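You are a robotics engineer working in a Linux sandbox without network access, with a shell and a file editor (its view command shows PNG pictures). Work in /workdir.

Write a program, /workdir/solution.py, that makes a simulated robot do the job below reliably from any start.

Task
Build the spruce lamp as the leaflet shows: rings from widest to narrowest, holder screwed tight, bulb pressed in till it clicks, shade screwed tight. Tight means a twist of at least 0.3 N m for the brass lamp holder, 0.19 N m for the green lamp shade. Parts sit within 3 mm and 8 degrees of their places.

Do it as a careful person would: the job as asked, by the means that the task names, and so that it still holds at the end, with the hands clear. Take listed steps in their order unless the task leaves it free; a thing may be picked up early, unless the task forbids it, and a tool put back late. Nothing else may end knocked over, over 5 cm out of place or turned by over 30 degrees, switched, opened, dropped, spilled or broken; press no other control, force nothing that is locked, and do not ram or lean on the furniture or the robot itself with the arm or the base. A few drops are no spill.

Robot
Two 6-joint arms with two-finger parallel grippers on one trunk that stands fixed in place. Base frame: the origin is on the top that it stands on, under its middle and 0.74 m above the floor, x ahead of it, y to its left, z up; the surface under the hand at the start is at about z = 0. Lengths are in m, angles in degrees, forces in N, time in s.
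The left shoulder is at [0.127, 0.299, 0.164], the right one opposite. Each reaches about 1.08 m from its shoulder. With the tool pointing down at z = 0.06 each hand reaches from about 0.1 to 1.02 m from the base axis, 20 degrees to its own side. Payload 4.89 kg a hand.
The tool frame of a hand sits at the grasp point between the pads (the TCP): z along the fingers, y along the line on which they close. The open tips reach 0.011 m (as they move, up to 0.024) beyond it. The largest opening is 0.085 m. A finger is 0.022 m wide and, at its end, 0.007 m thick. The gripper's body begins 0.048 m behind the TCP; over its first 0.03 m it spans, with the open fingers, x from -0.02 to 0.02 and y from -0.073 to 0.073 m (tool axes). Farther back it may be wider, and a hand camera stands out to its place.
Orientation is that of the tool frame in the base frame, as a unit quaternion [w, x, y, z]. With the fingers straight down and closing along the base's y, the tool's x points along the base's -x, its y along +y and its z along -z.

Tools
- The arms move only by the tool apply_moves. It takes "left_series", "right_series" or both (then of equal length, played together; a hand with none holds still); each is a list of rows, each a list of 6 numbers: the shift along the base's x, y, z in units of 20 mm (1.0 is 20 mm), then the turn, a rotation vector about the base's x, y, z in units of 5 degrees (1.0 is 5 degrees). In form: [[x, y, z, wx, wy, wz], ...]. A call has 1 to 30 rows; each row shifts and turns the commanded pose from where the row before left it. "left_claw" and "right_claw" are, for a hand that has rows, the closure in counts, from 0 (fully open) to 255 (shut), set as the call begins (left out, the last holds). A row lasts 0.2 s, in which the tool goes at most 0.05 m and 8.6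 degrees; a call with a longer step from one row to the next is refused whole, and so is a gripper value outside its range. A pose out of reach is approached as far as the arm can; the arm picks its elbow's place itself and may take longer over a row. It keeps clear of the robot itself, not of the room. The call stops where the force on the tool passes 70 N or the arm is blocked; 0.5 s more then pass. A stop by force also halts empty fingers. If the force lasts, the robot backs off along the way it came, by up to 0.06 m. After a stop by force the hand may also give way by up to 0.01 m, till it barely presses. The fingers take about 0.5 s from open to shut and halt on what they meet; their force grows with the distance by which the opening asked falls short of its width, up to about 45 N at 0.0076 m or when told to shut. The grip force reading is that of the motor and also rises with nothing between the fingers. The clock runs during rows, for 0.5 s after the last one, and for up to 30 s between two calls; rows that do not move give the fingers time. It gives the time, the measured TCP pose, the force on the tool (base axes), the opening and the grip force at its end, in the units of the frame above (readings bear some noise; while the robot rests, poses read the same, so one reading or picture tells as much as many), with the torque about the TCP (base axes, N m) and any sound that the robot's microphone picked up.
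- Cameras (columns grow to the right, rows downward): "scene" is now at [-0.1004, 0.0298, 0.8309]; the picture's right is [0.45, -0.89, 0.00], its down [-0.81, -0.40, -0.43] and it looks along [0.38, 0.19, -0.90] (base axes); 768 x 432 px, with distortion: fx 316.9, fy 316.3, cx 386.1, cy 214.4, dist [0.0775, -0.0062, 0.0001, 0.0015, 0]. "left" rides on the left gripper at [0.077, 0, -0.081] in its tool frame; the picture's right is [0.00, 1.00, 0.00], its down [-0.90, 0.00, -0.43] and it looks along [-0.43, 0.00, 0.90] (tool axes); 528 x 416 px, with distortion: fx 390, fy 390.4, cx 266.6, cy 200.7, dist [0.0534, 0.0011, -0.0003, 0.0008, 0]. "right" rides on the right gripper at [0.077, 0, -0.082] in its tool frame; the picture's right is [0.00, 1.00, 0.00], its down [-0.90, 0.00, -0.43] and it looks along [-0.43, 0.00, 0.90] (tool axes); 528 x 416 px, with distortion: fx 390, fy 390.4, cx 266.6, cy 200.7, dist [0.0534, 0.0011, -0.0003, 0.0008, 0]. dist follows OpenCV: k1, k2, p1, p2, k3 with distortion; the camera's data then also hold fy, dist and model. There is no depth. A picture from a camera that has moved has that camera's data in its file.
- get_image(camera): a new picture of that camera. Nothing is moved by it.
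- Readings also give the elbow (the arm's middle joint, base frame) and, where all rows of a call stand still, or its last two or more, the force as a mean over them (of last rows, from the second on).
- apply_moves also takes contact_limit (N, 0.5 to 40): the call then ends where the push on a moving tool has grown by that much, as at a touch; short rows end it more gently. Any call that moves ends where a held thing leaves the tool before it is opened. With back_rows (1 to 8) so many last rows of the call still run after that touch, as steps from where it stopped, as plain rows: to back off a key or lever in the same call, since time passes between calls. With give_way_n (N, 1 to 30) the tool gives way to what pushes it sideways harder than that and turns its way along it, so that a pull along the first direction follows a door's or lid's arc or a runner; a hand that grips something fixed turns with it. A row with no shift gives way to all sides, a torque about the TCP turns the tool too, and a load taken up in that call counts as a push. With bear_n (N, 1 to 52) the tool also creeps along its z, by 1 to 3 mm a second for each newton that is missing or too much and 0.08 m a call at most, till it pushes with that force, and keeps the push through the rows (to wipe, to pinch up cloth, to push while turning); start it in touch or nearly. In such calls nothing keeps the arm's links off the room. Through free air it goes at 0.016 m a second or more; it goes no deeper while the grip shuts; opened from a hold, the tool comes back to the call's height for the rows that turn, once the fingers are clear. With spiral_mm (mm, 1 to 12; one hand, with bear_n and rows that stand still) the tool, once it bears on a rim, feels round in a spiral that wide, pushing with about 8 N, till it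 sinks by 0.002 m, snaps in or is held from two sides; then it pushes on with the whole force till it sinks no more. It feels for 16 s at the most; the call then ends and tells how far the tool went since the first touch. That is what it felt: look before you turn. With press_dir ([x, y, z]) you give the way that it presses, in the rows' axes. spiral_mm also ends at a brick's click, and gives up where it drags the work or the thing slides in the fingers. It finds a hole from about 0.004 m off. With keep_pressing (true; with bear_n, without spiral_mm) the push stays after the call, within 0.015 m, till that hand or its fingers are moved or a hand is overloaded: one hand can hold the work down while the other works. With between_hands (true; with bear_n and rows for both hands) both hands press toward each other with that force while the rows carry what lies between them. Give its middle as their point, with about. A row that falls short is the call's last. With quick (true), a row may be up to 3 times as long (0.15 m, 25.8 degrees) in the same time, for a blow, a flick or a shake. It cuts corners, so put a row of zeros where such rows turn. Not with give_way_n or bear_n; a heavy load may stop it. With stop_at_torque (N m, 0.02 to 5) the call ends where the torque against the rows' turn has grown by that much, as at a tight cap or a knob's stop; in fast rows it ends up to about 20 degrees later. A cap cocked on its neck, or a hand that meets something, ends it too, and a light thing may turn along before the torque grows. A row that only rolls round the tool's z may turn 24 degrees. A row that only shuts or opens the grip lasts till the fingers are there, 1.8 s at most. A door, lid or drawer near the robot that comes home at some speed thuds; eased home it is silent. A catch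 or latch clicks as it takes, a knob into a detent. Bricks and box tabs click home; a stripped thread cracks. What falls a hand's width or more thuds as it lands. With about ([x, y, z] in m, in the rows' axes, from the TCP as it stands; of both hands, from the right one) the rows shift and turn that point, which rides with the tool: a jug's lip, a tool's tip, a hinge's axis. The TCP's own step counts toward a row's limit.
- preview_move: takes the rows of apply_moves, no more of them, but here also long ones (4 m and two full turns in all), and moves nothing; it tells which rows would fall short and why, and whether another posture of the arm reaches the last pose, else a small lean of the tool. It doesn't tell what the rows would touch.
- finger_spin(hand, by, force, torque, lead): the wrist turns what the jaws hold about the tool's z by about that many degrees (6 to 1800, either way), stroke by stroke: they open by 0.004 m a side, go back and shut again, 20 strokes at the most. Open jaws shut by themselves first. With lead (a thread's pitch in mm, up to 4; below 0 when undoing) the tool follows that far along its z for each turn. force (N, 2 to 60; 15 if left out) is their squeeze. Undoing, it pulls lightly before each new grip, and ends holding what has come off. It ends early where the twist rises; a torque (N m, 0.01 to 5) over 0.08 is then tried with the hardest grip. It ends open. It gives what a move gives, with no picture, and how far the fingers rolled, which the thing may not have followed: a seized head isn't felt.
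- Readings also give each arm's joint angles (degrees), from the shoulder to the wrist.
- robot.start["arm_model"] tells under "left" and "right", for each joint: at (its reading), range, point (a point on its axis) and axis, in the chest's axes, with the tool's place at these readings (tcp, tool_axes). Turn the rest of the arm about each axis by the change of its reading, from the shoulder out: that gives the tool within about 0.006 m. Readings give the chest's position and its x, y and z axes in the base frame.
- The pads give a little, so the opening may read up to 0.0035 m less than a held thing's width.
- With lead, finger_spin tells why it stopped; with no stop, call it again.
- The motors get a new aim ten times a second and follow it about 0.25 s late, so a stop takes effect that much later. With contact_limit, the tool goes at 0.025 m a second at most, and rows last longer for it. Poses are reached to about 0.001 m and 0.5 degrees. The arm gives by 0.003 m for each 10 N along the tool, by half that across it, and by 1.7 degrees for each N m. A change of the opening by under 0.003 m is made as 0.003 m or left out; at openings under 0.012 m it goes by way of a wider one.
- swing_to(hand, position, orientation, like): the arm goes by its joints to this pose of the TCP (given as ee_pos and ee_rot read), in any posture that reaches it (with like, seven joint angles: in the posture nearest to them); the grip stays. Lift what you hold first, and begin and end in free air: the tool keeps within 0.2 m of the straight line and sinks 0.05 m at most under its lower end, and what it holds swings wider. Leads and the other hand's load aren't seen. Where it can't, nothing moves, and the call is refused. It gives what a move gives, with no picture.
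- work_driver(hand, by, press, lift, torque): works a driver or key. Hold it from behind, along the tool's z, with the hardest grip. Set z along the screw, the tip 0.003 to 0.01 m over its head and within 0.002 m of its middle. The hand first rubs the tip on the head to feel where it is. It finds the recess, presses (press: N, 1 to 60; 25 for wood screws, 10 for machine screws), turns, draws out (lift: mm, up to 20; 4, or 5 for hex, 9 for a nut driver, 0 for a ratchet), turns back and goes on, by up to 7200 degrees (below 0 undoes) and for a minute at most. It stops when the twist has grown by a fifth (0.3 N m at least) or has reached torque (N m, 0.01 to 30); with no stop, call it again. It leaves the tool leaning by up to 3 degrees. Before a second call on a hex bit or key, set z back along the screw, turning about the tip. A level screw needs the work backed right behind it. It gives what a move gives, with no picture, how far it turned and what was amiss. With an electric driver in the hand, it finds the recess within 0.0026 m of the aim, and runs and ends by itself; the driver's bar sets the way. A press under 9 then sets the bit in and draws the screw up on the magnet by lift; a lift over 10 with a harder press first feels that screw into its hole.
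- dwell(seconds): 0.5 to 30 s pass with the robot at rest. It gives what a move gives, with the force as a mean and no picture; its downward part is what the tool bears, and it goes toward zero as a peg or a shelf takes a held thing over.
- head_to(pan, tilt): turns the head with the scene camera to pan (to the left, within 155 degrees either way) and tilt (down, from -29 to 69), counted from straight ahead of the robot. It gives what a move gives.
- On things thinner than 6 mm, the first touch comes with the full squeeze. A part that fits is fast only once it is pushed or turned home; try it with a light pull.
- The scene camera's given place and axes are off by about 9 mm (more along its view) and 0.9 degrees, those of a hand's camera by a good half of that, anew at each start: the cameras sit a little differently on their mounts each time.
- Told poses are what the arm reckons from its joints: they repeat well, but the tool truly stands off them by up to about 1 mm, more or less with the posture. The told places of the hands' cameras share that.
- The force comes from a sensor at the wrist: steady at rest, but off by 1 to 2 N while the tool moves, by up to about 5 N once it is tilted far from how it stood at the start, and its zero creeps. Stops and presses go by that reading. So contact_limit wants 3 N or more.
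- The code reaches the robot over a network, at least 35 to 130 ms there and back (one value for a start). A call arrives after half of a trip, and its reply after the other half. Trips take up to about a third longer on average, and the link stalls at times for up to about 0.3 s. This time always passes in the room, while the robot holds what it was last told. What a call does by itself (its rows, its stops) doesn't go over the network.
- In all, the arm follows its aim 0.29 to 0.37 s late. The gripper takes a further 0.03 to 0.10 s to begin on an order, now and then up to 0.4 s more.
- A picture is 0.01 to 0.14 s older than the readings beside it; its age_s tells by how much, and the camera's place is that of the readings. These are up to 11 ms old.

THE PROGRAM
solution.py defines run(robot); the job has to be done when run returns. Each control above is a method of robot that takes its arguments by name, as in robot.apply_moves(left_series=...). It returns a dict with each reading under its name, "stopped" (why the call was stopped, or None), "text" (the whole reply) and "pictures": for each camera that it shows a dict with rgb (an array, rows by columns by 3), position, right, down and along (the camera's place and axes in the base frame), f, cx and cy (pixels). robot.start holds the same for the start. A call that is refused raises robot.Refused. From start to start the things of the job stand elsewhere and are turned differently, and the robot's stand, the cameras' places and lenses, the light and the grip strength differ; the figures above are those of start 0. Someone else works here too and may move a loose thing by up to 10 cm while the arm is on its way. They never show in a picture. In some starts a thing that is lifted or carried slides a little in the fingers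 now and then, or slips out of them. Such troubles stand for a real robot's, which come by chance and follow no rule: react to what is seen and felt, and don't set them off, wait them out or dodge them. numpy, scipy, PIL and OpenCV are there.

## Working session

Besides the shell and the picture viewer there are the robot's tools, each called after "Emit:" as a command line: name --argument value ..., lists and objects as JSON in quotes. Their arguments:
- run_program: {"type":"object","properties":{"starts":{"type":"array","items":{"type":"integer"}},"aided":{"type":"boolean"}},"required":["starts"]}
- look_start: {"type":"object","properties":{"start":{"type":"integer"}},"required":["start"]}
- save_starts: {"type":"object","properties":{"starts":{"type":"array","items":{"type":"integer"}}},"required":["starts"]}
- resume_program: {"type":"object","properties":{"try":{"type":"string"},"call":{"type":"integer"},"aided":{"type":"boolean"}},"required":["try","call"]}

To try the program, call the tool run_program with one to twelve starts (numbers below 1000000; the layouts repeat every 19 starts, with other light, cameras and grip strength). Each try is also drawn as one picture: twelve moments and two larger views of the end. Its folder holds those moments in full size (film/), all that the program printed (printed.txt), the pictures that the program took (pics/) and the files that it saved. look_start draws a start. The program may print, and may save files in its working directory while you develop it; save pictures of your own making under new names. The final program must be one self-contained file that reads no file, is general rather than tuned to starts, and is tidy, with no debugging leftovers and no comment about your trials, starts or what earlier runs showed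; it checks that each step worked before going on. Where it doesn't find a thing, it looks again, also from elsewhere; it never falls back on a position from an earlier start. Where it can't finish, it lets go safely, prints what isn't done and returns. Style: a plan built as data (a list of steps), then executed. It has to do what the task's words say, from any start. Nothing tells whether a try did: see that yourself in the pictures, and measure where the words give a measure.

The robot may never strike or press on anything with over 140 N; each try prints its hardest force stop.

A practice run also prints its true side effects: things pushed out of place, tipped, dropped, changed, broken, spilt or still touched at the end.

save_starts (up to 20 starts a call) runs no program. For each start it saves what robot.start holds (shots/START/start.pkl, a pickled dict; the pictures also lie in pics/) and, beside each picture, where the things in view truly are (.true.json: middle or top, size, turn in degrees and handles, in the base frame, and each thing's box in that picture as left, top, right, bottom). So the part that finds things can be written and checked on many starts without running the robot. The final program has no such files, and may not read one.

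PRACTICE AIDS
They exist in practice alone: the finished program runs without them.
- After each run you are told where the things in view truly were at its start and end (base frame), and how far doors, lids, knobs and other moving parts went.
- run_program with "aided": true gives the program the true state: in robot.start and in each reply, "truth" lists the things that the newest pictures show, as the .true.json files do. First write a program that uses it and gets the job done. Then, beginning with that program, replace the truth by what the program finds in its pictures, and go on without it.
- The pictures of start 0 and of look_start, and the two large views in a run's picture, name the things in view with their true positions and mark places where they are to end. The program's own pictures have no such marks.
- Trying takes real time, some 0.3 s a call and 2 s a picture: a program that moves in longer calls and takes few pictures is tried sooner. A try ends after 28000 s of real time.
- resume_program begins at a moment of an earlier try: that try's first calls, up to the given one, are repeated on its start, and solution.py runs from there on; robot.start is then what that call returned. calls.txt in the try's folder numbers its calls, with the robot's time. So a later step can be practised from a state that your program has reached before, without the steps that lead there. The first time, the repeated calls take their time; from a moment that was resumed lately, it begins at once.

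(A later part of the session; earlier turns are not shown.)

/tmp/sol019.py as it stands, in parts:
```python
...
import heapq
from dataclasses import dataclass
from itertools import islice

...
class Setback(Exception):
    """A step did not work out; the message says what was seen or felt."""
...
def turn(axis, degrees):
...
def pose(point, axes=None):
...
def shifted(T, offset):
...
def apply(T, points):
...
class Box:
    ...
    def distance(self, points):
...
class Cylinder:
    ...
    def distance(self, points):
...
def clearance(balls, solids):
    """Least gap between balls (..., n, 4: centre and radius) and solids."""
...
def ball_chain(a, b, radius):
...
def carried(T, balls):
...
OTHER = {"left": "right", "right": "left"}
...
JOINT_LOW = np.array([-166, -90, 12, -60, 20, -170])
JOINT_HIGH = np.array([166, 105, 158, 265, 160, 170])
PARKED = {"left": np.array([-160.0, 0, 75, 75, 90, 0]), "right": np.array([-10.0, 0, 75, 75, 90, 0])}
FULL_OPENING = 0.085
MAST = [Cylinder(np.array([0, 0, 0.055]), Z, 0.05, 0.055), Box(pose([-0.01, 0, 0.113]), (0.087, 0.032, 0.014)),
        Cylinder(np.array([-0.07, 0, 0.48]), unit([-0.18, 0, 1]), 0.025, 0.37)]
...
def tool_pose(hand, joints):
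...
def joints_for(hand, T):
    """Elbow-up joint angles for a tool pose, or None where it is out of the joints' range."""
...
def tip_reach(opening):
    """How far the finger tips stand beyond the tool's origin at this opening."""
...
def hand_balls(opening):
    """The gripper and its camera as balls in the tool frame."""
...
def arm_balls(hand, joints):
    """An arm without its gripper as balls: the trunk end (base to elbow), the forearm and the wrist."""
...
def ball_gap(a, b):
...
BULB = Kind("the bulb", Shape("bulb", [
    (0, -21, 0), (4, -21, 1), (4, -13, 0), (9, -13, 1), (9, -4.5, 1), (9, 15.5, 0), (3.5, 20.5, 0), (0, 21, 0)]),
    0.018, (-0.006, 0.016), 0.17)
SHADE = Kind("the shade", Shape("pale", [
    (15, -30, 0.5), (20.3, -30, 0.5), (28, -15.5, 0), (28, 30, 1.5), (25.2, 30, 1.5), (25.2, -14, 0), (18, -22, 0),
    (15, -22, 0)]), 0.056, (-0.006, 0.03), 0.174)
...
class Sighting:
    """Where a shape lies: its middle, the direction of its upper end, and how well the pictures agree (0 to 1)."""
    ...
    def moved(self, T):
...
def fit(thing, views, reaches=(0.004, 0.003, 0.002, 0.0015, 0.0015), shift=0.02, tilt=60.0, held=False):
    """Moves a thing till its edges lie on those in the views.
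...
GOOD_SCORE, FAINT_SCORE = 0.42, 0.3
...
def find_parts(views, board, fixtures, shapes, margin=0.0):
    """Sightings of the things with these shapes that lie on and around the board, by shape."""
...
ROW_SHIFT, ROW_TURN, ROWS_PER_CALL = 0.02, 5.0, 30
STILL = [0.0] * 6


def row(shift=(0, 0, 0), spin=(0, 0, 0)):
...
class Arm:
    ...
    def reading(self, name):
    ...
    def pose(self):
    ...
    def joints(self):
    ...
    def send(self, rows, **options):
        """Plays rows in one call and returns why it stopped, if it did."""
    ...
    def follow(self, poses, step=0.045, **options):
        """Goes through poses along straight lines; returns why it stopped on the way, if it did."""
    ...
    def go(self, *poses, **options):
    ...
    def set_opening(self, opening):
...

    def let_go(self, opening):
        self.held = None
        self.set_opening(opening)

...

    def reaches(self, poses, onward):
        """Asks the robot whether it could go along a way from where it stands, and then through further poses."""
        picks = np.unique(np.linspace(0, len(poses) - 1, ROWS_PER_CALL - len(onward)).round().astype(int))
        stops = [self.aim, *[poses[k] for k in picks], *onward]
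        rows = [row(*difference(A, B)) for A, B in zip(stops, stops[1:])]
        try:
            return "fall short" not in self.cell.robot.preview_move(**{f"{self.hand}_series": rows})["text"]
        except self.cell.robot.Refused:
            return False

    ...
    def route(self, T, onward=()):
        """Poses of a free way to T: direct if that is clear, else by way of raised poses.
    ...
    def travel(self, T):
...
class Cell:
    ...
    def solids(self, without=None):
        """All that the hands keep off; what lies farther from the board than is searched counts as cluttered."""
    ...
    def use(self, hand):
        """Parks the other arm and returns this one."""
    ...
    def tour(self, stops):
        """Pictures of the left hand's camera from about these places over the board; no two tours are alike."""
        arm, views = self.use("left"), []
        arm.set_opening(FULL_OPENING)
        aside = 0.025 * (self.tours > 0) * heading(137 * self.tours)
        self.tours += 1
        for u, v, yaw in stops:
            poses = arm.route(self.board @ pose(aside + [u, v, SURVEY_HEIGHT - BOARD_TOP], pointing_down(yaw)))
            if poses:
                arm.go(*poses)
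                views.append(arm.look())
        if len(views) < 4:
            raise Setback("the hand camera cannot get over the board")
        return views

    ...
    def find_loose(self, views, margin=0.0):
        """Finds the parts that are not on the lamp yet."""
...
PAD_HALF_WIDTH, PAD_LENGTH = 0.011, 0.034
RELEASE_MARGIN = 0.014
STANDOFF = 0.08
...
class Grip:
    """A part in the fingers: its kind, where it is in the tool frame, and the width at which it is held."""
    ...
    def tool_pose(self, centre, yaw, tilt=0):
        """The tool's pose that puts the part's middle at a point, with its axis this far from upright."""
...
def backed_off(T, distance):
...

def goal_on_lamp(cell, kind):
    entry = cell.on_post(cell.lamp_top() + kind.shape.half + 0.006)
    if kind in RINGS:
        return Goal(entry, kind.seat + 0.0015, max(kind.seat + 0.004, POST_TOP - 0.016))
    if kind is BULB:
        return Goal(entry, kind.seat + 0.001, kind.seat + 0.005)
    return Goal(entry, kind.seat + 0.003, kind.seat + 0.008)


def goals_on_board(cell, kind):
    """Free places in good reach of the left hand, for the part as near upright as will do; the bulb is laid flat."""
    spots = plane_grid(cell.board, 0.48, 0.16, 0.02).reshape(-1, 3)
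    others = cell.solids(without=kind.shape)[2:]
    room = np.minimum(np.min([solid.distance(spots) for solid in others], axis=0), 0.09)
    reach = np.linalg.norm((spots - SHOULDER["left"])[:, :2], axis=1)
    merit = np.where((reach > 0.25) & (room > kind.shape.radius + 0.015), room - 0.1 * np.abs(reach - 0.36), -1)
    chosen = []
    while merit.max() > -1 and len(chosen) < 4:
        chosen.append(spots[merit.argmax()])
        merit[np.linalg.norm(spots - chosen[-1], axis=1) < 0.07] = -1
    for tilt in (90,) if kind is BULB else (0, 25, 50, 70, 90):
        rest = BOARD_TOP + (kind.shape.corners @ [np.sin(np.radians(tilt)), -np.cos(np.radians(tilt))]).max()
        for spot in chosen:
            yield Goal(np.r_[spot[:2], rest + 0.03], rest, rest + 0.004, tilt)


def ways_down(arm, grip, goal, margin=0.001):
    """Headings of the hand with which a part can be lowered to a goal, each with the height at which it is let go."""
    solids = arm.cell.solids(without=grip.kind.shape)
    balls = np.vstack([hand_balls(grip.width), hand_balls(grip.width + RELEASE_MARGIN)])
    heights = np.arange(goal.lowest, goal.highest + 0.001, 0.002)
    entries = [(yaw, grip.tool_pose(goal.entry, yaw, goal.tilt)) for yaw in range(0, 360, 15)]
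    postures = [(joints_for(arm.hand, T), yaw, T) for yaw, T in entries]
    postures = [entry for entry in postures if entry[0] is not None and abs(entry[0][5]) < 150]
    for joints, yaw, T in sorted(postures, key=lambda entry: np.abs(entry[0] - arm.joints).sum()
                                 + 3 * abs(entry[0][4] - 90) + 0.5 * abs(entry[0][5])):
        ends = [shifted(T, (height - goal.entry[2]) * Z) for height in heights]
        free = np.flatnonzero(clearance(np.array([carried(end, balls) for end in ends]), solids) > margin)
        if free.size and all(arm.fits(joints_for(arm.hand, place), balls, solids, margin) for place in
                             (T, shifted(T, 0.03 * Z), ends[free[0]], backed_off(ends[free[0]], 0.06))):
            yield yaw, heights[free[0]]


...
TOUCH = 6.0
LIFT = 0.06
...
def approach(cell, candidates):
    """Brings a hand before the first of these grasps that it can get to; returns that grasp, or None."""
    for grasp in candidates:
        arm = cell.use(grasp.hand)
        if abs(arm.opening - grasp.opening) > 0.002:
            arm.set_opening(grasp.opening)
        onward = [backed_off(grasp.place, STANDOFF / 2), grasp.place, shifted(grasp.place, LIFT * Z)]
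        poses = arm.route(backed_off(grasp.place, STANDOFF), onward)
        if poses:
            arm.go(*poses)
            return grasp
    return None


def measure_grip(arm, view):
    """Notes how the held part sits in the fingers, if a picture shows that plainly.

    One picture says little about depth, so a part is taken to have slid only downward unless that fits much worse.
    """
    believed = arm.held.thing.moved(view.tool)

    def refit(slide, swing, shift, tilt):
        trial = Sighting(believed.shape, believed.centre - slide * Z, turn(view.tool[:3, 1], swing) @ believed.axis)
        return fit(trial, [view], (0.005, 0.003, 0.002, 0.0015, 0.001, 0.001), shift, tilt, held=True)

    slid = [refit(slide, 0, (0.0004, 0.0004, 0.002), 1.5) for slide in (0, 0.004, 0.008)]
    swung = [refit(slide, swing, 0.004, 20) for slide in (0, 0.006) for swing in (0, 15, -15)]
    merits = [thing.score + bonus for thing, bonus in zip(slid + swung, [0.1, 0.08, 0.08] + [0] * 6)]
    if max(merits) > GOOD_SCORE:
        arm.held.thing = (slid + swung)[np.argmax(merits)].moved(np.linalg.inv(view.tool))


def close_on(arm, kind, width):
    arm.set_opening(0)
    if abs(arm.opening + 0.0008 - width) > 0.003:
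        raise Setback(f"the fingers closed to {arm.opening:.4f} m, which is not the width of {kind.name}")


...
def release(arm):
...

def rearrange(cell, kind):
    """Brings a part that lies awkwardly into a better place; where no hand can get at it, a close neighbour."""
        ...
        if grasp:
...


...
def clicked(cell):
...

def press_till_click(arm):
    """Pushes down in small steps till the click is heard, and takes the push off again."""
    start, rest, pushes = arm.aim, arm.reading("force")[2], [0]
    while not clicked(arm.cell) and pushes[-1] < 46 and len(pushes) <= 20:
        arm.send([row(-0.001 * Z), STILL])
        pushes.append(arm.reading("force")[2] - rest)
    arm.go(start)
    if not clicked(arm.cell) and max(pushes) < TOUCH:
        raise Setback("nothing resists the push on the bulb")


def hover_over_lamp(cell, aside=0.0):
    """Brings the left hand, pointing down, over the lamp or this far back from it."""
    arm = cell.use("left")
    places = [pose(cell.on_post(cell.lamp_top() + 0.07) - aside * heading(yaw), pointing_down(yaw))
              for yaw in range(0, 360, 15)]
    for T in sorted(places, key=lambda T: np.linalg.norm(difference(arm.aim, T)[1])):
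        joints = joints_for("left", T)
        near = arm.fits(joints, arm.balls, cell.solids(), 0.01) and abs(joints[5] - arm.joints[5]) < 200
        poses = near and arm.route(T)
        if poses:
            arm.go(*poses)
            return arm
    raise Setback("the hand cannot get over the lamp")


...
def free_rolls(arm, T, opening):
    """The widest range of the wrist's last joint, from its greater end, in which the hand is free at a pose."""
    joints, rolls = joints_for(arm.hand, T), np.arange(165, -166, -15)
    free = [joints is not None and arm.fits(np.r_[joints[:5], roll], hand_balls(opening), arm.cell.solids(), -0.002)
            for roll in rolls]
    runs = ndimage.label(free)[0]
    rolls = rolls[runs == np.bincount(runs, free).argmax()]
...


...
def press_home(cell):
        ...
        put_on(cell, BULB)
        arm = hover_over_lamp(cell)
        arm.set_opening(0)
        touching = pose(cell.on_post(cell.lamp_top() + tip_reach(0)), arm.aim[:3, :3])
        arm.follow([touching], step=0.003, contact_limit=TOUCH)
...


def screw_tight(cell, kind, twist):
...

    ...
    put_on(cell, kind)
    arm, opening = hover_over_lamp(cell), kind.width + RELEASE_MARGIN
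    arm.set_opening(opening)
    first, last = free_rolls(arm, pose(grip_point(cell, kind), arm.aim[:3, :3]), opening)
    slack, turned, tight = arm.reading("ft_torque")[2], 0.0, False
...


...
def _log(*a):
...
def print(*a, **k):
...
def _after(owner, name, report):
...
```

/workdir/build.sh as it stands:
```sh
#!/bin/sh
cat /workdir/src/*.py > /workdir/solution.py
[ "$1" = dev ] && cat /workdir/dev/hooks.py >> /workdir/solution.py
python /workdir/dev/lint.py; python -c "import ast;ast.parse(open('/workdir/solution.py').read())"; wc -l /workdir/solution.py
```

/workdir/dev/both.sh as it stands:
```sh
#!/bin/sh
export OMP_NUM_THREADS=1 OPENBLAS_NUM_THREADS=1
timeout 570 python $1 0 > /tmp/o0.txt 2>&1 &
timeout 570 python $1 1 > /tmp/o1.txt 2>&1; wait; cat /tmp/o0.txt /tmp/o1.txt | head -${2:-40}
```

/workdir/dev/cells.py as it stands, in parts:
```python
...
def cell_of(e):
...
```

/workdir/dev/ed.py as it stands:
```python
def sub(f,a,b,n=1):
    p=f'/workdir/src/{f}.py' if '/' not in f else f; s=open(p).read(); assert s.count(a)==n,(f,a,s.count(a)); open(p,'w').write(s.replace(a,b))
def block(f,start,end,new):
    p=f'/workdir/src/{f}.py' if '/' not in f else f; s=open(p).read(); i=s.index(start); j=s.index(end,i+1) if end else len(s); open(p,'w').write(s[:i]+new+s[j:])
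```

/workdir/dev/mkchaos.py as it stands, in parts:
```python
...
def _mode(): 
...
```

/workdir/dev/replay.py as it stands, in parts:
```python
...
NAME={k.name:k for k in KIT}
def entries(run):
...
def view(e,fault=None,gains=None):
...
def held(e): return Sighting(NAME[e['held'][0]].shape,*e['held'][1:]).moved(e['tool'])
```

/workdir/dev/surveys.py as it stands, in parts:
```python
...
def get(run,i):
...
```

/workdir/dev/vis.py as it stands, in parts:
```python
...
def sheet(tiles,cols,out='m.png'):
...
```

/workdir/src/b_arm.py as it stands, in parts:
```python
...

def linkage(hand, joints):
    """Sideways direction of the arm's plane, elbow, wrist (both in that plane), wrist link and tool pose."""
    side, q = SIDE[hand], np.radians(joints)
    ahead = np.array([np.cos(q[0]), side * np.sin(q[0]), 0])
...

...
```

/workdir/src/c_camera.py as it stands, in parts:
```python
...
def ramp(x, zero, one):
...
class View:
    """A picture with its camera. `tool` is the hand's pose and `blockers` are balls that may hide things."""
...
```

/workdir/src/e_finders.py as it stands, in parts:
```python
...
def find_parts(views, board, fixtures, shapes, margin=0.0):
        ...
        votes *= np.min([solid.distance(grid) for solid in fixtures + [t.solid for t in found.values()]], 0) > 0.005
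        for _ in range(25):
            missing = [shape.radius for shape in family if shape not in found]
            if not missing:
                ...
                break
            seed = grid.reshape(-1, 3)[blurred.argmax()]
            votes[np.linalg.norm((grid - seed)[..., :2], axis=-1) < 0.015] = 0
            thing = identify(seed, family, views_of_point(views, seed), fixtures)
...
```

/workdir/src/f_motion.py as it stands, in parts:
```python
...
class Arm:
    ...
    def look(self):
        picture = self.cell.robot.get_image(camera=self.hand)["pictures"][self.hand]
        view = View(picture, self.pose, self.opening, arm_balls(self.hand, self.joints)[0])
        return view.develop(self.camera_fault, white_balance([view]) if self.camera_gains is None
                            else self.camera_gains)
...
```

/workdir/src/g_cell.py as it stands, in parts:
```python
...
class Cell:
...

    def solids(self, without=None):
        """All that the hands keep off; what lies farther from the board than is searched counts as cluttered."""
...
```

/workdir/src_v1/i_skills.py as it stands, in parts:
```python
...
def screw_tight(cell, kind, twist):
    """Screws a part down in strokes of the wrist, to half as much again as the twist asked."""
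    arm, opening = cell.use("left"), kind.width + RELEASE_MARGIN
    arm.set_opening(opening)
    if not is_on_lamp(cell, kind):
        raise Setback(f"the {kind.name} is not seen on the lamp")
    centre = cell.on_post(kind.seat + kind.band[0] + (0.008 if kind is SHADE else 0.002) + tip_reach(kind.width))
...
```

```bash
cd /workdir && rm -rf src_v3 && cp -r src src_v3 && cat > /tmp/e.py <<'E'
import sys; sys.path.insert(0,'dev')
from ed import *
sub('b_arm','JOINT_HIGH = np.array([166, 105, 158, 265, 160, 170])','JOINT_HIGH = np.array([166, 105, 158, 265, 130, 170])')
sub('b_arm','FULL_OPENING = 0.085\n','ROOMY = np.array([0.0, -5, 85, 80, 90, 0])\nFULL_OPENING = 0.085\n')
sub('f_motion','STILL = [0.0] * 6\n','STILL = [0.0] * 6\nFINGER_ROOM = 0.021\n')
block('f_motion','    def let_go(','    def reaches(','''    def ready_fingers(self, opening):
        """Sets the empty fingers, first leaving a cramped pose: there the arm would swerve to make room for them."""
        if abs(opening - self.opening) > 0.002:
            if not self.fits(self.joints, hand_balls(opening), self.cell.solids(), 0.002, FINGER_ROOM):
                self.travel(tool_pose(self.hand, ROOMY))
            self.set_opening(opening)

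    def let_go(self, opening):
        self.held = None
        self.set_opening(opening)

    def fits(self, joints, balls, solids, margin, room=0.0):
        """Whether the arm, with these balls on its tool, keeps off the solids and, with room to spare, the robot."""
        if joints is None:
            return False
        trunk, forearm, wrist = arm_balls(self.hand, joints)
        tool = carried(tool_pose(self.hand, joints), balls)
        other = self.cell.resting_balls[OTHER[self.hand]]
        whole = np.vstack([trunk, forearm, wrist, tool])
        return (clearance(tool, solids) > margin and clearance(np.vstack([forearm, wrist]), solids) > 0.015
                and clearance(whole, MAST) > 0.004 + room and ball_gap(tool, trunk) > 0.024 + room
                and ball_gap(tool, forearm) > 0.05 + room and ball_gap(wrist, trunk) > 0.036 + room
                and ball_gap(whole, other) > 0.018 + room)

''')
sub('g_cell','arm.set_opening(FULL_OPENING)','arm.ready_fingers(FULL_OPENING)')
sub('h_planning','''def goal_on_lamp(''','''def leeway(T):
    """Poses round a grasp that take the finger tips wherever closing and opening again can take them."""
    return [shifted(T, T[:3, :3] @ [0, side * 0.006, 0.008]) for side in (-1, 1)] + [T]


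def goal_on_lamp(''')
sub('h_planning','''    for tilt in (90,) if kind is BULB else (0, 25, 50, 70, 90):''','''    for tilt in {BULB: (90,), SHADE: (0, 25, 90)}.get(kind, (0, 25, 45, 55, 90)):''')
sub('h_planning','''        if free.size and all(arm.fits(joints_for(arm.hand, place), balls, solids, margin) for place in
                             (T, shifted(T, 0.03 * Z), ends[free[0]], backed_off(ends[free[0]], 0.06))):
''','''        if free.size and all(arm.fits(joints_for(arm.hand, place), balls, solids, margin, FINGER_ROOM) for place in
                             (T, shifted(T, 0.03 * Z), ends[free[0]], backed_off(ends[free[0]], 0.06))):
''')
sub('i_skills','''        if abs(arm.opening - grasp.opening) > 0.002:
            arm.set_opening(grasp.opening)
        onward = [backed_off(grasp.place, STANDOFF / 2), grasp.place, shifted(grasp.place, LIFT * Z)]
''','''        arm.ready_fingers(grasp.opening)
        onward = [backed_off(grasp.place, STANDOFF / 2), *leeway(grasp.place), shifted(grasp.place, LIFT * Z)]
''')
block('i_skills','def measure_grip(','def close_on(','''def measure_grip(arm, view):
    """Notes how the held part sits in the fingers, if a picture shows that plainly.

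    One picture says little about depth, so a part is taken to have slid only downward unless that fits much worse.
    Of the bulb only the glass shows well in every light, and it is too small to tell more than such a slide.
    """
    believed, small = arm.held.thing.moved(view.tool), arm.held.kind is BULB

    def refit(slide, swing, shift, tilt):
        trial = Sighting(GLASS if small else believed.shape, believed.centre - slide * Z,
                         turn(view.tool[:3, 1], swing) @ believed.axis)
        return fit(trial, [view], (0.005, 0.003, 0.002, 0.0015, 0.001, 0.001), shift, tilt, held=True)

    trials = [(bonus, refit(slide, 0, (0.0004, 0.0004, 0.002), 0.5 if small else 1.5))
              for slide, bonus in ((0, 0.1), (0.004, 0.07), (0.008, 0.07))]
    trials += [(0, refit(slide, swing, 0.004, 20)) for slide in (0, 0.006) for swing in (0, 15, -15) if not small]
    bonus, best = max(trials, key=lambda trial: trial[0] + trial[1].score)
    if best.score + bonus > GOOD_SCORE:
        arm.held.thing = replace(best, shape=believed.shape).moved(np.linalg.inv(view.tool))


''')
sub('a_geometry','from dataclasses import dataclass','from dataclasses import dataclass, replace')
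sub('a_geometry','from itertools import islice','from itertools import islice, product')
block('i_skills','    arm.set_opening(0)\n    for x in (away','def rearrange(','''    arm.ready_fingers(0)
    for lead, x in product((-0.005, 0, 0.005), (away, -away)):
        top = thing.centre + lead * away + (thing.shape.radius + tip_reach(0)) * Z
        start, stroke = pose(top, np.c_[x, np.cross(x, Z), -Z]), 2 * (PAD_HALF_WIDTH - lead) * away
        ends = [start, shifted(start, stroke)]
        free = all(arm.fits(joints_for("left", T), arm.balls, solids, 0.001) for T in ends)
        poses = free and arm.route(backed_off(start, STANDOFF), ends)
        if poses:
            arm.go(*poses)
            arm.go(backed_off(start, 0.002), step=0.005, contact_limit=TOUCH)
            arm.send([STILL] * 5 + [row(stroke / 24)] * 24, bear_n=3)
            arm.go(backed_off(arm.aim, STANDOFF), step=0.01)
            return True
    return False


''')
block('i_skills','def press_till_click(','def hover_over_lamp(','''def press_till_click(arm):
    """Pushes down in small steps till the click is heard, and takes the push off again."""
    rest, depth = arm.reading("force")[2], 0
    while not clicked(arm.cell) and arm.reading("force")[2] - rest < 46 and depth < 20:
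        arm.send([row(-0.001 * Z), STILL])
        depth += 1
    while arm.reading("force")[2] - rest > 2 and depth > 0:
        arm.send([row(0.001 * Z), STILL])
        depth -= 1


def is_socketed(arm):
    """Whether the held bulb is stopped to both sides, as it is with its plug in the holder."""
    start, stops = arm.aim, []
    eased = shifted(start, 0.0015 * Z)
    for side in (-1, 1):
        arm.go(eased)
        stops.append(arm.follow([shifted(eased, side * 0.005 * eased[:3, 1])], step=0.001, contact_limit=TOUCH))
    arm.go(eased, start)
    return all(stops)


''')
sub('i_skills','''        near = arm.fits(joints, arm.balls, cell.solids(), 0.01) and abs(joints[5] - arm.joints[5]) < 200
''','''        near = arm.fits(joints, arm.balls, cell.solids(), 0.01, FINGER_ROOM) and abs(joints[5] - arm.joints[5]) < 200
''')
sub('i_skills','''    joints, rolls = joints_for(arm.hand, T), np.arange(165, -166, -15)
    free = [joints is not None and arm.fits(np.r_[joints[:5], roll], hand_balls(opening), arm.cell.solids(), -0.002)
            for roll in rolls]
''','''    joints, rolls, balls = joints_for(arm.hand, T), np.arange(165, -166, -15), hand_balls(opening)
    free = [joints is not None and arm.fits(np.r_[joints[:5], roll], balls, arm.cell.solids(), -0.002, FINGER_ROOM)
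            for roll in rolls]
''')
sub('i_skills','''        press_till_click(arm)
    release(arm)
''','''        press_till_click(arm)
        if not clicked(cell) and not is_socketed(arm):
            raise Setback("the bulb is not felt to be in the holder")
    release(arm)
''')
sub('i_skills','''        arm = hover_over_lamp(cell)
        arm.set_opening(0)
''','''        cell.use("left").ready_fingers(0)
        arm = hover_over_lamp(cell)
''')
sub('i_skills','''    arm, opening = hover_over_lamp(cell), kind.width + RELEASE_MARGIN
    arm.set_opening(opening)
''','''    arm, opening = cell.use("left"), kind.width + RELEASE_MARGIN
    arm.ready_fingers(opening)
    hover_over_lamp(cell)
''')
E
python /tmp/e.py && ./build.sh dev && cat > dev/t.py <<'E'
from cells import *
import importlib.util
spec=importlib.util.spec_from_file_location('old','/tmp/sol019.py'); 
class A: pass
runs=[os.path.basename(r) for r in sorted(glob.glob('/workdir/runs/019_*'))]
out={}
for run in runs[int(sys.argv[1])::2]:
    E=entries(run)
    for i,e in enumerate(E[:-2]):
        if e['by']=='pick' and e['held'] and E[i+2]['by']=='lower_onto_lamp' and all('file' in x for x in E[i:i+3]):
            n=e['held'][0]; k=NAME[n]; a=A(); a.held=Grip(k,Sighting(k.shape,*e['held'][1:]),k.width)
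            if n not in E[i+2]['truth']: continue
            sc=[]
            for x in E[i:i+3]:
                a.held.thing.score=0; measure_grip(a,view(x)); sc.append(a.held.thing.score)
            err=(a.held.thing.moved(x['tool']).centre-x['truth'][n]['centre'])*1000
            out.setdefault(n,[]).append((np.hypot(*err[:2]),err[2],min(sc),run[9:]))
for n,L in out.items(): print(n.ljust(10),' '.join(f"{r}:{h:.1f}/{z:.1f}/{s*100:.0f}" for h,z,s,r in L))
E
cd dev && ./both.sh t.py
```

```text
1765 /workdir/solution.py
ring 1     0:0.3/-0.4/56 11:0.7/-0.6/75 14:0.2/-0.8/70 2:1.0/-0.1/62 4:0.8/-0.4/56 7:0.6/-0.3/68
ring 2     0:0.8/-0.1/51 11:0.5/-0.5/64 14:0.3/0.1/47 2:0.4/0.7/67 4:0.3/0.4/51 7:0.3/-0.9/57
ring 3     0:0.2/1.0/65 11:0.6/0.4/70 14:0.8/0.7/74 2:0.6/0.9/66 4:0.5/0.1/54 7:0.6/0.5/57
ring 4     0:0.1/0.6/52 11:0.5/-0.2/74 14:0.5/-0.1/67 2:0.5/0.7/64 4:0.7/1.1/47 7:0.1/-0.4/59
ring 5     0:0.5/0.5/53 11:0.5/3.0/40 14:0.8/0.7/78 2:0.6/0.6/55 4:1.6/1.3/61 7:0.7/0.7/69
ring 6     0:0.7/0.2/50 11:0.5/2.4/48 14:0.4/0.5/66 2:0.4/1.8/77 4:0.5/0.1/45 7:0.5/0.6/59
the holder 0:0.4/-0.5/79 11:0.7/-0.1/75 14:0.8/-1.0/71 2:0.5/1.2/68 4:0.3/-0.3/67 7:0.8/-0.7/74
the bulb   0:0.5/0.3/75 11:0.2/0.5/80 14:1.4/-0.1/81 2:2.9/0.7/66
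the shade  0:0.5/1.1/64 11:0.4/0.3/74 14:0.3/0.4/64 4:0.4/0.3/58
ring 1     10:0.2/-0.8/61 12:0.9/-0.5/64 17:0.3/1.0/58 3:0.5/0.4/65 6:0.4/0.1/68
ring 2     10:0.7/0.1/56 12:1.2/-2.5/56 17:0.9/1.1/58 3:0.8/1.8/63 6:0.5/-0.8/59
ring 3     10:0.7/0.4/78 12:1.1/-0.7/61 17:0.5/0.5/61 3:0.6/1.1/73 6:0.5/-0.5/53
ring 4     10:0.9/-0.6/78 12:0.9/0.2/51 17:0.7/0.4/61 3:0.4/0.8/59 6:0.4/-0.5/66
ring 5     10:0.9/1.4/69 12:0.9/-0.2/56 17:2.1/-0.7/56 6:0.7/0.2/56
ring 6     10:0.7/0.1/73 12:0.6/0.4/48 17:0.5/0.6/44 6:0.3/-0.2/63
the holder 10:0.4/-0.5/78 12:1.2/-1.0/78 17:0.6/-0.2/71 6:0.5/-1.5/74
the bulb   10:0.9/0.8/84 12:1.0/0.6/74 6:0.4/1.0/86
the shade  10:0.4/0.6/66 12:1.3/0.6/68 17:0.4/0.0/64
```

```bash
cd /workdir && cat > dev/t2.py <<'E'
from cells import *
class A: pass
for run in ('019_start2','019_start14'):
    E=entries(run)
    for i,e in enumerate(E[:-2]):
        if e['by']=='pick' and e['held'] and e['held'][0]=='the bulb' and E[i+2]['by']=='lower_onto_lamp':
            n=e['held'][0]; k=NAME[n]; a=A(); a.held=Grip(k,Sighting(k.shape,*e['held'][1:]),k.width); tiles=[]
            print(run,'prior',a.held.thing.centre*1000)
            for x in E[i:i+3]:
                v=view(x); b=a.held.thing.moved(v.tool); inv=np.linalg.inv(v.tool)
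                L=[fit(Sighting(GLASS,b.centre-s*Z,b.axis),[v],(0.005,0.003,0.002,0.0015,0.001,0.001),(0.0004,0.0004,0.002),0.5,held=True) for s in (0,.004,.008)]
                measure_grip(a,v)
                print('  ',[(round(t.score,2),np.round(t.moved(inv).centre*1000,1).tolist()) for t in L],'true',apply(inv,x['truth'][n]['centre'])*1000 if n in x['truth'] else None, x['truth'].get(n,{}).get('tilt'))
E
cd dev && python t2.py | head -20
```

```text
019_start2 prior [-4.   0.  21.6]
   [(0.68, [-4.2, -0.1, 22.0]), (0.71, [-4.4, -0.2, 22.6]), (0.69, [-4.5, -0.4, 22.9])] true [-5.8  0.6 24.8] 91
   [(0.81, [-4.4, -0.1, 22.0]), (0.76, [-4.5, -0.2, 22.1]), (0.12, [-11.6, -0.1, 21.5])] true [-4.5 -0.8 25.1] 1
   [(0.66, [-3.9, -0.1, 22.0]), (0.66, [-4.0, -0.0, 22.0]), (0.1, [-11.8, -0.3, 21.6])] true [-4.8 -0.1 24.8] 2
019_start14 prior [-6.2  0.  19.6]
   [(0.87, [-5.9, 0.0, 21.7]), (0.87, [-6.0, 0.1, 21.9]), (0.93, [-6.1, 0.0, 22.0])] true [-5.7  0.2 21.3] 92
   [(0.81, [-6.6, -0.1, 21.7]), (0.8, [-6.8, -0.1, 21.9]), (0.61, [-7.4, 0.3, 22.2])] true [-7.9 -0.  20.2] 0
   [(0.83, [-6.7, -0.0, 21.3]), (0.84, [-6.8, -0.1, 21.5]), (0.55, [-7.6, 0.7, 22.1])] true [-6.8  0.2 20. ] 3
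```

```bash
cd /workdir && cat > /tmp/e.py <<'E'
import sys; sys.path.insert(0,'dev')
from ed import *
sub('b_arm','''

def linkage(''','''MAST_BALLS = np.vstack([ball_chain([0, 0, 0.02], [0, 0, 0.08], 0.05), ball_chain([-0.07, 0, 0.11], [0.05, 0, 0.11], 0.03),
                        ball_chain([-0.005, 0, 0.12], [-0.135, 0, 0.84], 0.025)])


def linkage(''')
sub('f_motion','''        view = View(picture, self.pose, self.opening, arm_balls(self.hand, self.joints)[0])
''','''        blockers = [arm_balls(self.hand, self.joints)[0], self.cell.resting_balls[OTHER[self.hand]], MAST_BALLS]
        view = View(picture, self.pose, self.opening, np.vstack(blockers + self.cell.leaflet_balls()))
''')
sub('g_cell','''    def solids(self''','''    def leaflet_balls(self):
        """Rows of balls just behind the leaflet's face, which hide what it hides."""
        if self.leaflet is None:
            return []
        u, v, w = np.subtract(self.leaflet.half, 0.025)
        return [carried(self.leaflet.place, ball_chain([-u, y, w], [u, y, w], 0.025)) for y in np.linspace(-v, v, 10)]

    def solids(self''')
sub('e_finders','''        for _ in range(25):
''','''        nearness = 1 - 0.5 * ramp(Box(board, (*np.divide(BOARD_SIZE, 2), 1)).distance(grid), 0, 0.25)
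        for _ in range(40):
''')
sub('e_finders','''            seed = grid.reshape(-1, 3)[blurred.argmax()]
''','''            seed = grid.reshape(-1, 3)[((blurred - 0.2) * nearness).argmax()]
''')
E
python /tmp/e.py && ./build.sh dev && grep -h find_loose runs/019_start2/log.txt runs/019_start6/log.txt | cut -c1-170 | head -30
```

```text
long 131 MAST_BALLS = np.vstack([ball_chain([0, 0, 0.02], [0, 0, 0.08
1776 /workdir/solution.py
  31.1 find_loose #7 fault [-0.7  2.1  1.7] 1 0.72 e0.7 | 2 0.69 e0.5 | 3 0.67 e0.8 t19/19 | 4 0.67 e0.3 | 5 0.68 e1.7 | 6 0.72 e1.1 | holder 0.68 e1.5 t19/21 | bulb 0.72
  80.4 find_loose #16 fault [-0.7  2.1  1.7] 1 0.71 e0.6 | 2 0.70 e1.5 | 3 0.69 e0.7 t19/19 | 4 0.67 e0.3 | 5 0.66 e0.7 | 6 0.73 e0.5 t5/0 | holder 0.68 e0.7 t19/21 | bul
 450.3 find_loose #66 fault [-0.7  2.1  1.7] bulb 0.60 e1.9 t87/90 | shade 0.63 e0.7
 480.4 find_loose #74 fault [-0.7  2.1  1.7] bulb 0.65 e10.9 t42/90 | shade 0.64 e0.7
 511.9 find_loose #82 fault [-0.7  2.1  1.7] bulb 0.58 e2.4 t86/90 | shade 0.65 e0.7
 541.9 find_loose #90 fault [-0.7  2.1  1.7] bulb 0.54 e1.3 t90/90 | shade 0.62 e0.6
 571.6 find_loose #98 fault [-0.7  2.1  1.7] bulb 0.57 e1.3 t90/90 | shade 0.66 e0.8
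  31.6 find_loose #7 fault [ 1.7  1.1 -3.5] 1 0.69 e0.2 | 2 0.66 e0.2 | 3 0.73 e0.4 | 4 0.72 e0.1 | 5 0.74 e0.4 | 6 0.76 e0.6 | holder 0.70 e0.8 t38/37 | bulb 0.79 e1.0 t
 142.2 find_loose #27 fault [ 1.7  1.1 -3.5] 3 0.72 e0.4 t34/34 | 4 0.73 e0.2 | 5 MISSING ([0.399, 0.32, 0.02], 0) | 6 0.73 e0.3 | holder 0.70 e0.6 t38/37 | bulb 0.79 e1.
 261.1 find_loose #55 fault [ 1.7  1.1 -3.5] 5 0.72 e0.4 | 6 MISSING ([0.392, 0.408, 0.02], 0) | holder 0.71 e0.7 t39/37 | bulb 0.82 e0.9 t91/90 | shade 0.72 e0.2
 351.8 find_loose #78 fault [ 1.7  1.1 -3.5] 6 MISSING ([0.392, 0.408, 0.02], 0) | holder 0.71 e0.5 t38/37 | bulb 0.80 e1.0 t90/90 | shade 0.73 e0.2
 380.1 find_loose #86 fault [ 1.7  1.1 -3.5] 6 0.74 e0.4 | holder 0.74 e0.6 t38/37 | bulb 0.79 e1.0 t90/90 | shade 0.69 e0.1
 450.3 find_loose #101 fault [ 1.7  1.1 -3.5] holder 0.76 e0.9 t143/140 | bulb 0.79 e1.2 t90/90 | shade 0.72 e0.1
 501.4 find_loose #111 fault [ 1.7  1.1 -3.5] holder 0.75 e2.3 t171/180 | bulb 0.78 e1.1 t90/90 | shade 0.70 e0.0
 565.6 find_loose #121 fault [ 1.7  1.1 -3.5] holder 0.74 e0.9 t174/180 | bulb 0.80 e1.0 t90/90 | shade 0.71 e0.0
 624.0 find_loose #131 fault [ 1.7  1.1 -3.5] holder 0.73 e1.2 t176/180 | bulb 0.78 e1.1 t89/90 | shade 0.72 e0.1
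 684.7 find_loose #141 fault [ 1.7  1.1 -3.5] holder 0.75 e2.0 t173/180 | bulb 0.77 e1.1 t89/90 | shade 0.74 e0.2
 710.5 find_loose #149 fault [ 1.7  1.1 -3.5] holder 0.73 e1.0 t177/180 | bulb 0.74 e1.0 t89/90 | shade 0.73 e0.2
 768.6 find_loose #159 fault [ 1.7  1.1 -3.5] holder 0.73 e0.7 t177/180 | bulb 0.78 e0.9 t90/90 | shade 0.73 e0.0
 828.4 find_loose #169 fault [ 1.7  1.1 -3.5] holder 0.74 e1.5 t174/180 | bulb 0.78 e1.0 t90/90 | shade 0.73 e0.1
 887.4 find_loose #179 fault [ 1.7  1.1 -3.5] holder 0.75 e0.6 | bulb 0.77 e0.9 t90/90 | shade 0.74 e0.1
1090.8 find_loose #201 fault [ 1.7  1.1 -3.5] shade MISSING ([-0.038, -0.202, 0.028], 90)
1148.6 find_loose #219 fault [ 1.7  1.1 -3.5] shade MISSING ([-0.038, -0.202, 0.028], 90)
1177.5 find_loose #227 fault [ 1.7  1.1 -3.5] shade MISSING ([-0.038, -0.202, 0.028], 90)
1239.1 find_loose #246 fault [ 1.7  1.1 -3.5] shade MISSING ([-0.038, -0.202, 0.028], 90)
1267.0 find_loose #254 fault [ 1.7  1.1 -3.5] shade MISSING ([-0.038, -0.202, 0.028], 90)
1325.1 find_loose #272 fault [ 1.7  1.1 -3.5] shade MISSING ([-0.038, -0.202, 0.028], 90)
1352.9 find_loose #280 fault [ 1.7  1.1 -3.5] shade MISSING ([-0.038, -0.202, 0.028], 90)
1410.6 find_loose #298 fault [ 1.7  1.1 -3.5] shade MISSING ([-0.038, -0.202, 0.028], 90)
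1437.7 find_loose #306 fault [ 1.7  1.1 -3.5] shade MISSING ([-0.038, -0.202, 0.028], 90)
```

```bash
cd /workdir && python - <<'E'
import sys; sys.path.insert(0,'dev')
from ed import *
block('b_arm','MAST_BALLS =','\n\ndef linkage','''MAST_BALLS = np.vstack([ball_chain([0, 0, 0.02], [0, 0, 0.08], 0.05),
                        ball_chain([-0.07, 0, 0.11], [0.05, 0, 0.11], 0.03),
                        ball_chain([-0.005, 0, 0.12], [-0.135, 0, 0.84], 0.025)])
''')
E
./build.sh dev; cat > dev/t.py <<'E'
from surveys import *
G=find_parts.__globals__; idf=G['identify']; calls=[]
def spy(seed,shapes,*a):
    r=idf(seed,shapes,*a); calls.append((shapes[0].colour,seed,r)); return r
G['identify']=spy
def more(run,last):
    E=entries(run); first=last
    while E[first-1]['by']=='tour' and last-first<(17 if last in(219,) else 7): first-=1
    c=cell_of(E[last]); tr={}
    for e in E[first:last+1]: tr.update(e['truth']); e['blockers']=np.vstack([e['blockers'],c.resting_balls['right'],MAST_BALLS]+c.leaflet_balls())
    return [view(e) for e in E[first:last+1]],c,tr
for run,i in [('019_start6',27),('019_start6',55),('019_start6',78),('019_start6',219)][int(sys.argv[1])::2]:
    t=time.process_time(); V,c,tr=more(run,i); t1=time.process_time(); calls.clear(); c.find_loose(V,0.25*(len(V)>8))
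    print(run,i,len(V),f'{t1-t:.1f}s {time.process_time()-t1:.1f}s','missing',[(k.name,tr.get(k.name,{}).get('centre')) for k in KIT if k not in c.built and k.shape not in c.loose],'calls',{col:sum(x[0]==col for x in calls) for col in ('pale','black','yellow','white')})
    if len(V)==8: print('   ',[(np.round(s*1000).astype(int).tolist(),r and (round(r.shape.radius*2000),round(r.score,2))) for col,s,r in calls if col=='white'][:9])
E
cd dev; ./both.sh t.py
```

```text
1777 /workdir/solution.py
019_start6 27 8 0.6s 4.8s missing [('ring 5', [0.399, 0.32, 0.02])] calls {'pale': 1, 'black': 1, 'yellow': 2, 'white': 25}
    [([386, 312, 22], (46, 0.72)), ([542, 347, 22], (40, 0.73)), ([390, 408, 22], (26, 0.73)), ([403, 325, 22], (46, 0.3)), ([496, 192, 22], None), ([469, 164, 22], None), ([445, 138, 22], None), ([395, 85, 22], None), ([420, 111, 22], None)]
019_start6 78 8 0.5s 0.9s missing [('the holder', [0.373, 0.136, 0.023]), ('the shade', [0.31, 0.092, 0.042])] calls {'pale': 1, 'black': 1, 'yellow': 1, 'white': 1}
    [([387, 410, 22], (26, 0.78))]
019_start6 55 8 0.6s 1.3s missing [('ring 5', [0.399, 0.32, 0.02]), ('the holder', [0.373, 0.136, 0.023]), ('the shade', [0.31, 0.092, 0.042])] calls {'pale': 4, 'black': 1, 'yellow': 1, 'white': 5}
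    [([392, 406, 22], (26, 0.74)), ([283, -44, 22], None), ([38, 42, 22], None), ([-1, 58, 10], None), ([397, 319, 22], None)]
019_start6 219 17 1.0s 2.5s missing [('the shade', [-0.038, -0.202, 0.028])] calls {'pale': 4, 'black': 1, 'yellow': 0, 'white': 0}
```

```bash
cd /workdir/dev && cat > t2.py <<'E'
from surveys import *
E=entries('019_start6'); c=cell_of(E[55]); T=[]
print([e['by'][:4] for e in E[44:57]])
for e in E[48:56]:
    e['blockers']=np.vstack([e['blockers'],c.resting_balls['right'],MAST_BALLS]+c.leaflet_balls()); v=view(e); im=v.rgb.copy()
    m=np.uint8(v.free_range<8); im[cv2.morphologyEx(m,cv2.MORPH_GRADIENT,np.ones((3,3)))>0]=(255,0,0); T.append(cv2.resize(im,None,fx=.6,fy=.6,interpolation=cv2.INTER_AREA))
sheet(T,4)
E
python t2.py; grep -n -B3 -A1 "find_loose #55\|find_loose #78" ../runs/019_start6/log.txt | cut -c1-160
```

```text
['tour', 'tour', 'tour', 'tour', 'tour', 'tour', 'tour', 'tour', 'tour', 'tour', 'tour', 'tour', 'pick']
40- 199.1 lower_onto_lamp z 0.0916 F [1.4 0.7 0. ]
41- 203.6 stack_top #37 0.0985
42- 204.9 stack_top #38 0.0980
43: 261.1 find_loose #55 fault [ 1.7  1.1 -3.5] 5 0.72 e0.4 | 6 MISSING ([0.392, 0.408, 0.02], 0) | holder 0.71 e0.7 t39/37 | bulb 0.82 e0.9 t91/90 | shade 0.72
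44- 271.0 approach left ring 5 lean 0 in hand [ 0.  -0.  18.4] [-0. -0.] spare 16
--
50- 289.0 lower_onto_lamp z 0.1078 F [ 0.8 -0.1  0.1]
51- 293.6 stack_top #60 0.1150
52- 294.9 stack_top #61 0.1150
53: 351.8 find_loose #78 fault [ 1.7  1.1 -3.5] 6 MISSING ([0.392, 0.408, 0.02], 0) | holder 0.71 e0.5 t38/37 | bulb 0.80 e1.0 t90/90 | shade 0.73 e0.2
54- 351.8 PRINT put ring 6 on the post: ring 6 is not found
```

View /workdir/m.png

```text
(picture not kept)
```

```bash
cd /workdir/dev && sed -i 's/(17 if last in(219,) else 7)/(17 if last in(219,55,78) else 7)/' t.py && ./both.sh t.py; cd ..
```

```text
019_start6 27 8 0.5s 4.5s missing [('ring 5', [0.399, 0.32, 0.02])] calls {'pale': 1, 'black': 1, 'yellow': 2, 'white': 25}
    [([386, 312, 22], (46, 0.72)), ([542, 347, 22], (40, 0.73)), ([390, 408, 22], (26, 0.73)), ([403, 325, 22], (46, 0.3)), ([496, 192, 22], None), ([469, 164, 22], None), ([445, 138, 22], None), ([395, 85, 22], None), ([420, 111, 22], None)]
019_start6 78 17 1.0s 3.0s missing [] calls {'pale': 1, 'black': 1, 'yellow': 2, 'white': 1}
019_start6 55 17 1.1s 4.1s missing [] calls {'pale': 1, 'black': 2, 'yellow': 2, 'white': 2}
019_start6 219 17 1.0s 2.5s missing [('the shade', [-0.038, -0.202, 0.028])] calls {'pale': 4, 'black': 1, 'yellow': 0, 'white': 0}
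```

```bash
cd /workdir && ./build.sh dev && python dev/mkchaos.py "{3:{'roll':1,'bulbtest':1}}" >> solution.py && cat >> solution.py <<'E'

_ptc, _low2, _BT = press_till_click, lower_onto_lamp, []
_after(None, 'is_socketed', lambda r, arm: f"{r} F {arm.reading('force')}")
def lower_onto_lamp(arm):
    r = _low2(arm)
    if 'bulbtest' in _mode()[1] and arm.held.kind is BULB and not _BT:
        up = shifted(arm.aim, 0.012 * Z); side = shifted(up, 0.005 * up[:3, 1]); arm.go(up, side, step=0.003)
        arm.follow([shifted(side, -0.012 * Z)], step=0.002, contact_limit=TOUCH); _log('CHAOS on rim', arm.reading('force'))
    return r
def press_till_click(arm):
    _BT.append(1)
    if 'bulbtest' in _mode()[1] and len(_BT) == 2:
        return _log('CHAOS no press')
    _ptc(arm); _log('pressed', clicked(arm.cell), arm.reading('force'), arm.pose[:3, 3] * 1000)
E
python -c "import ast;ast.parse(open('solution.py').read())"; df -h /workdir | tail -1
```

```text
1777 /workdir/solution.py
/dev/vda        252G  2.6G   79G   4% /
```

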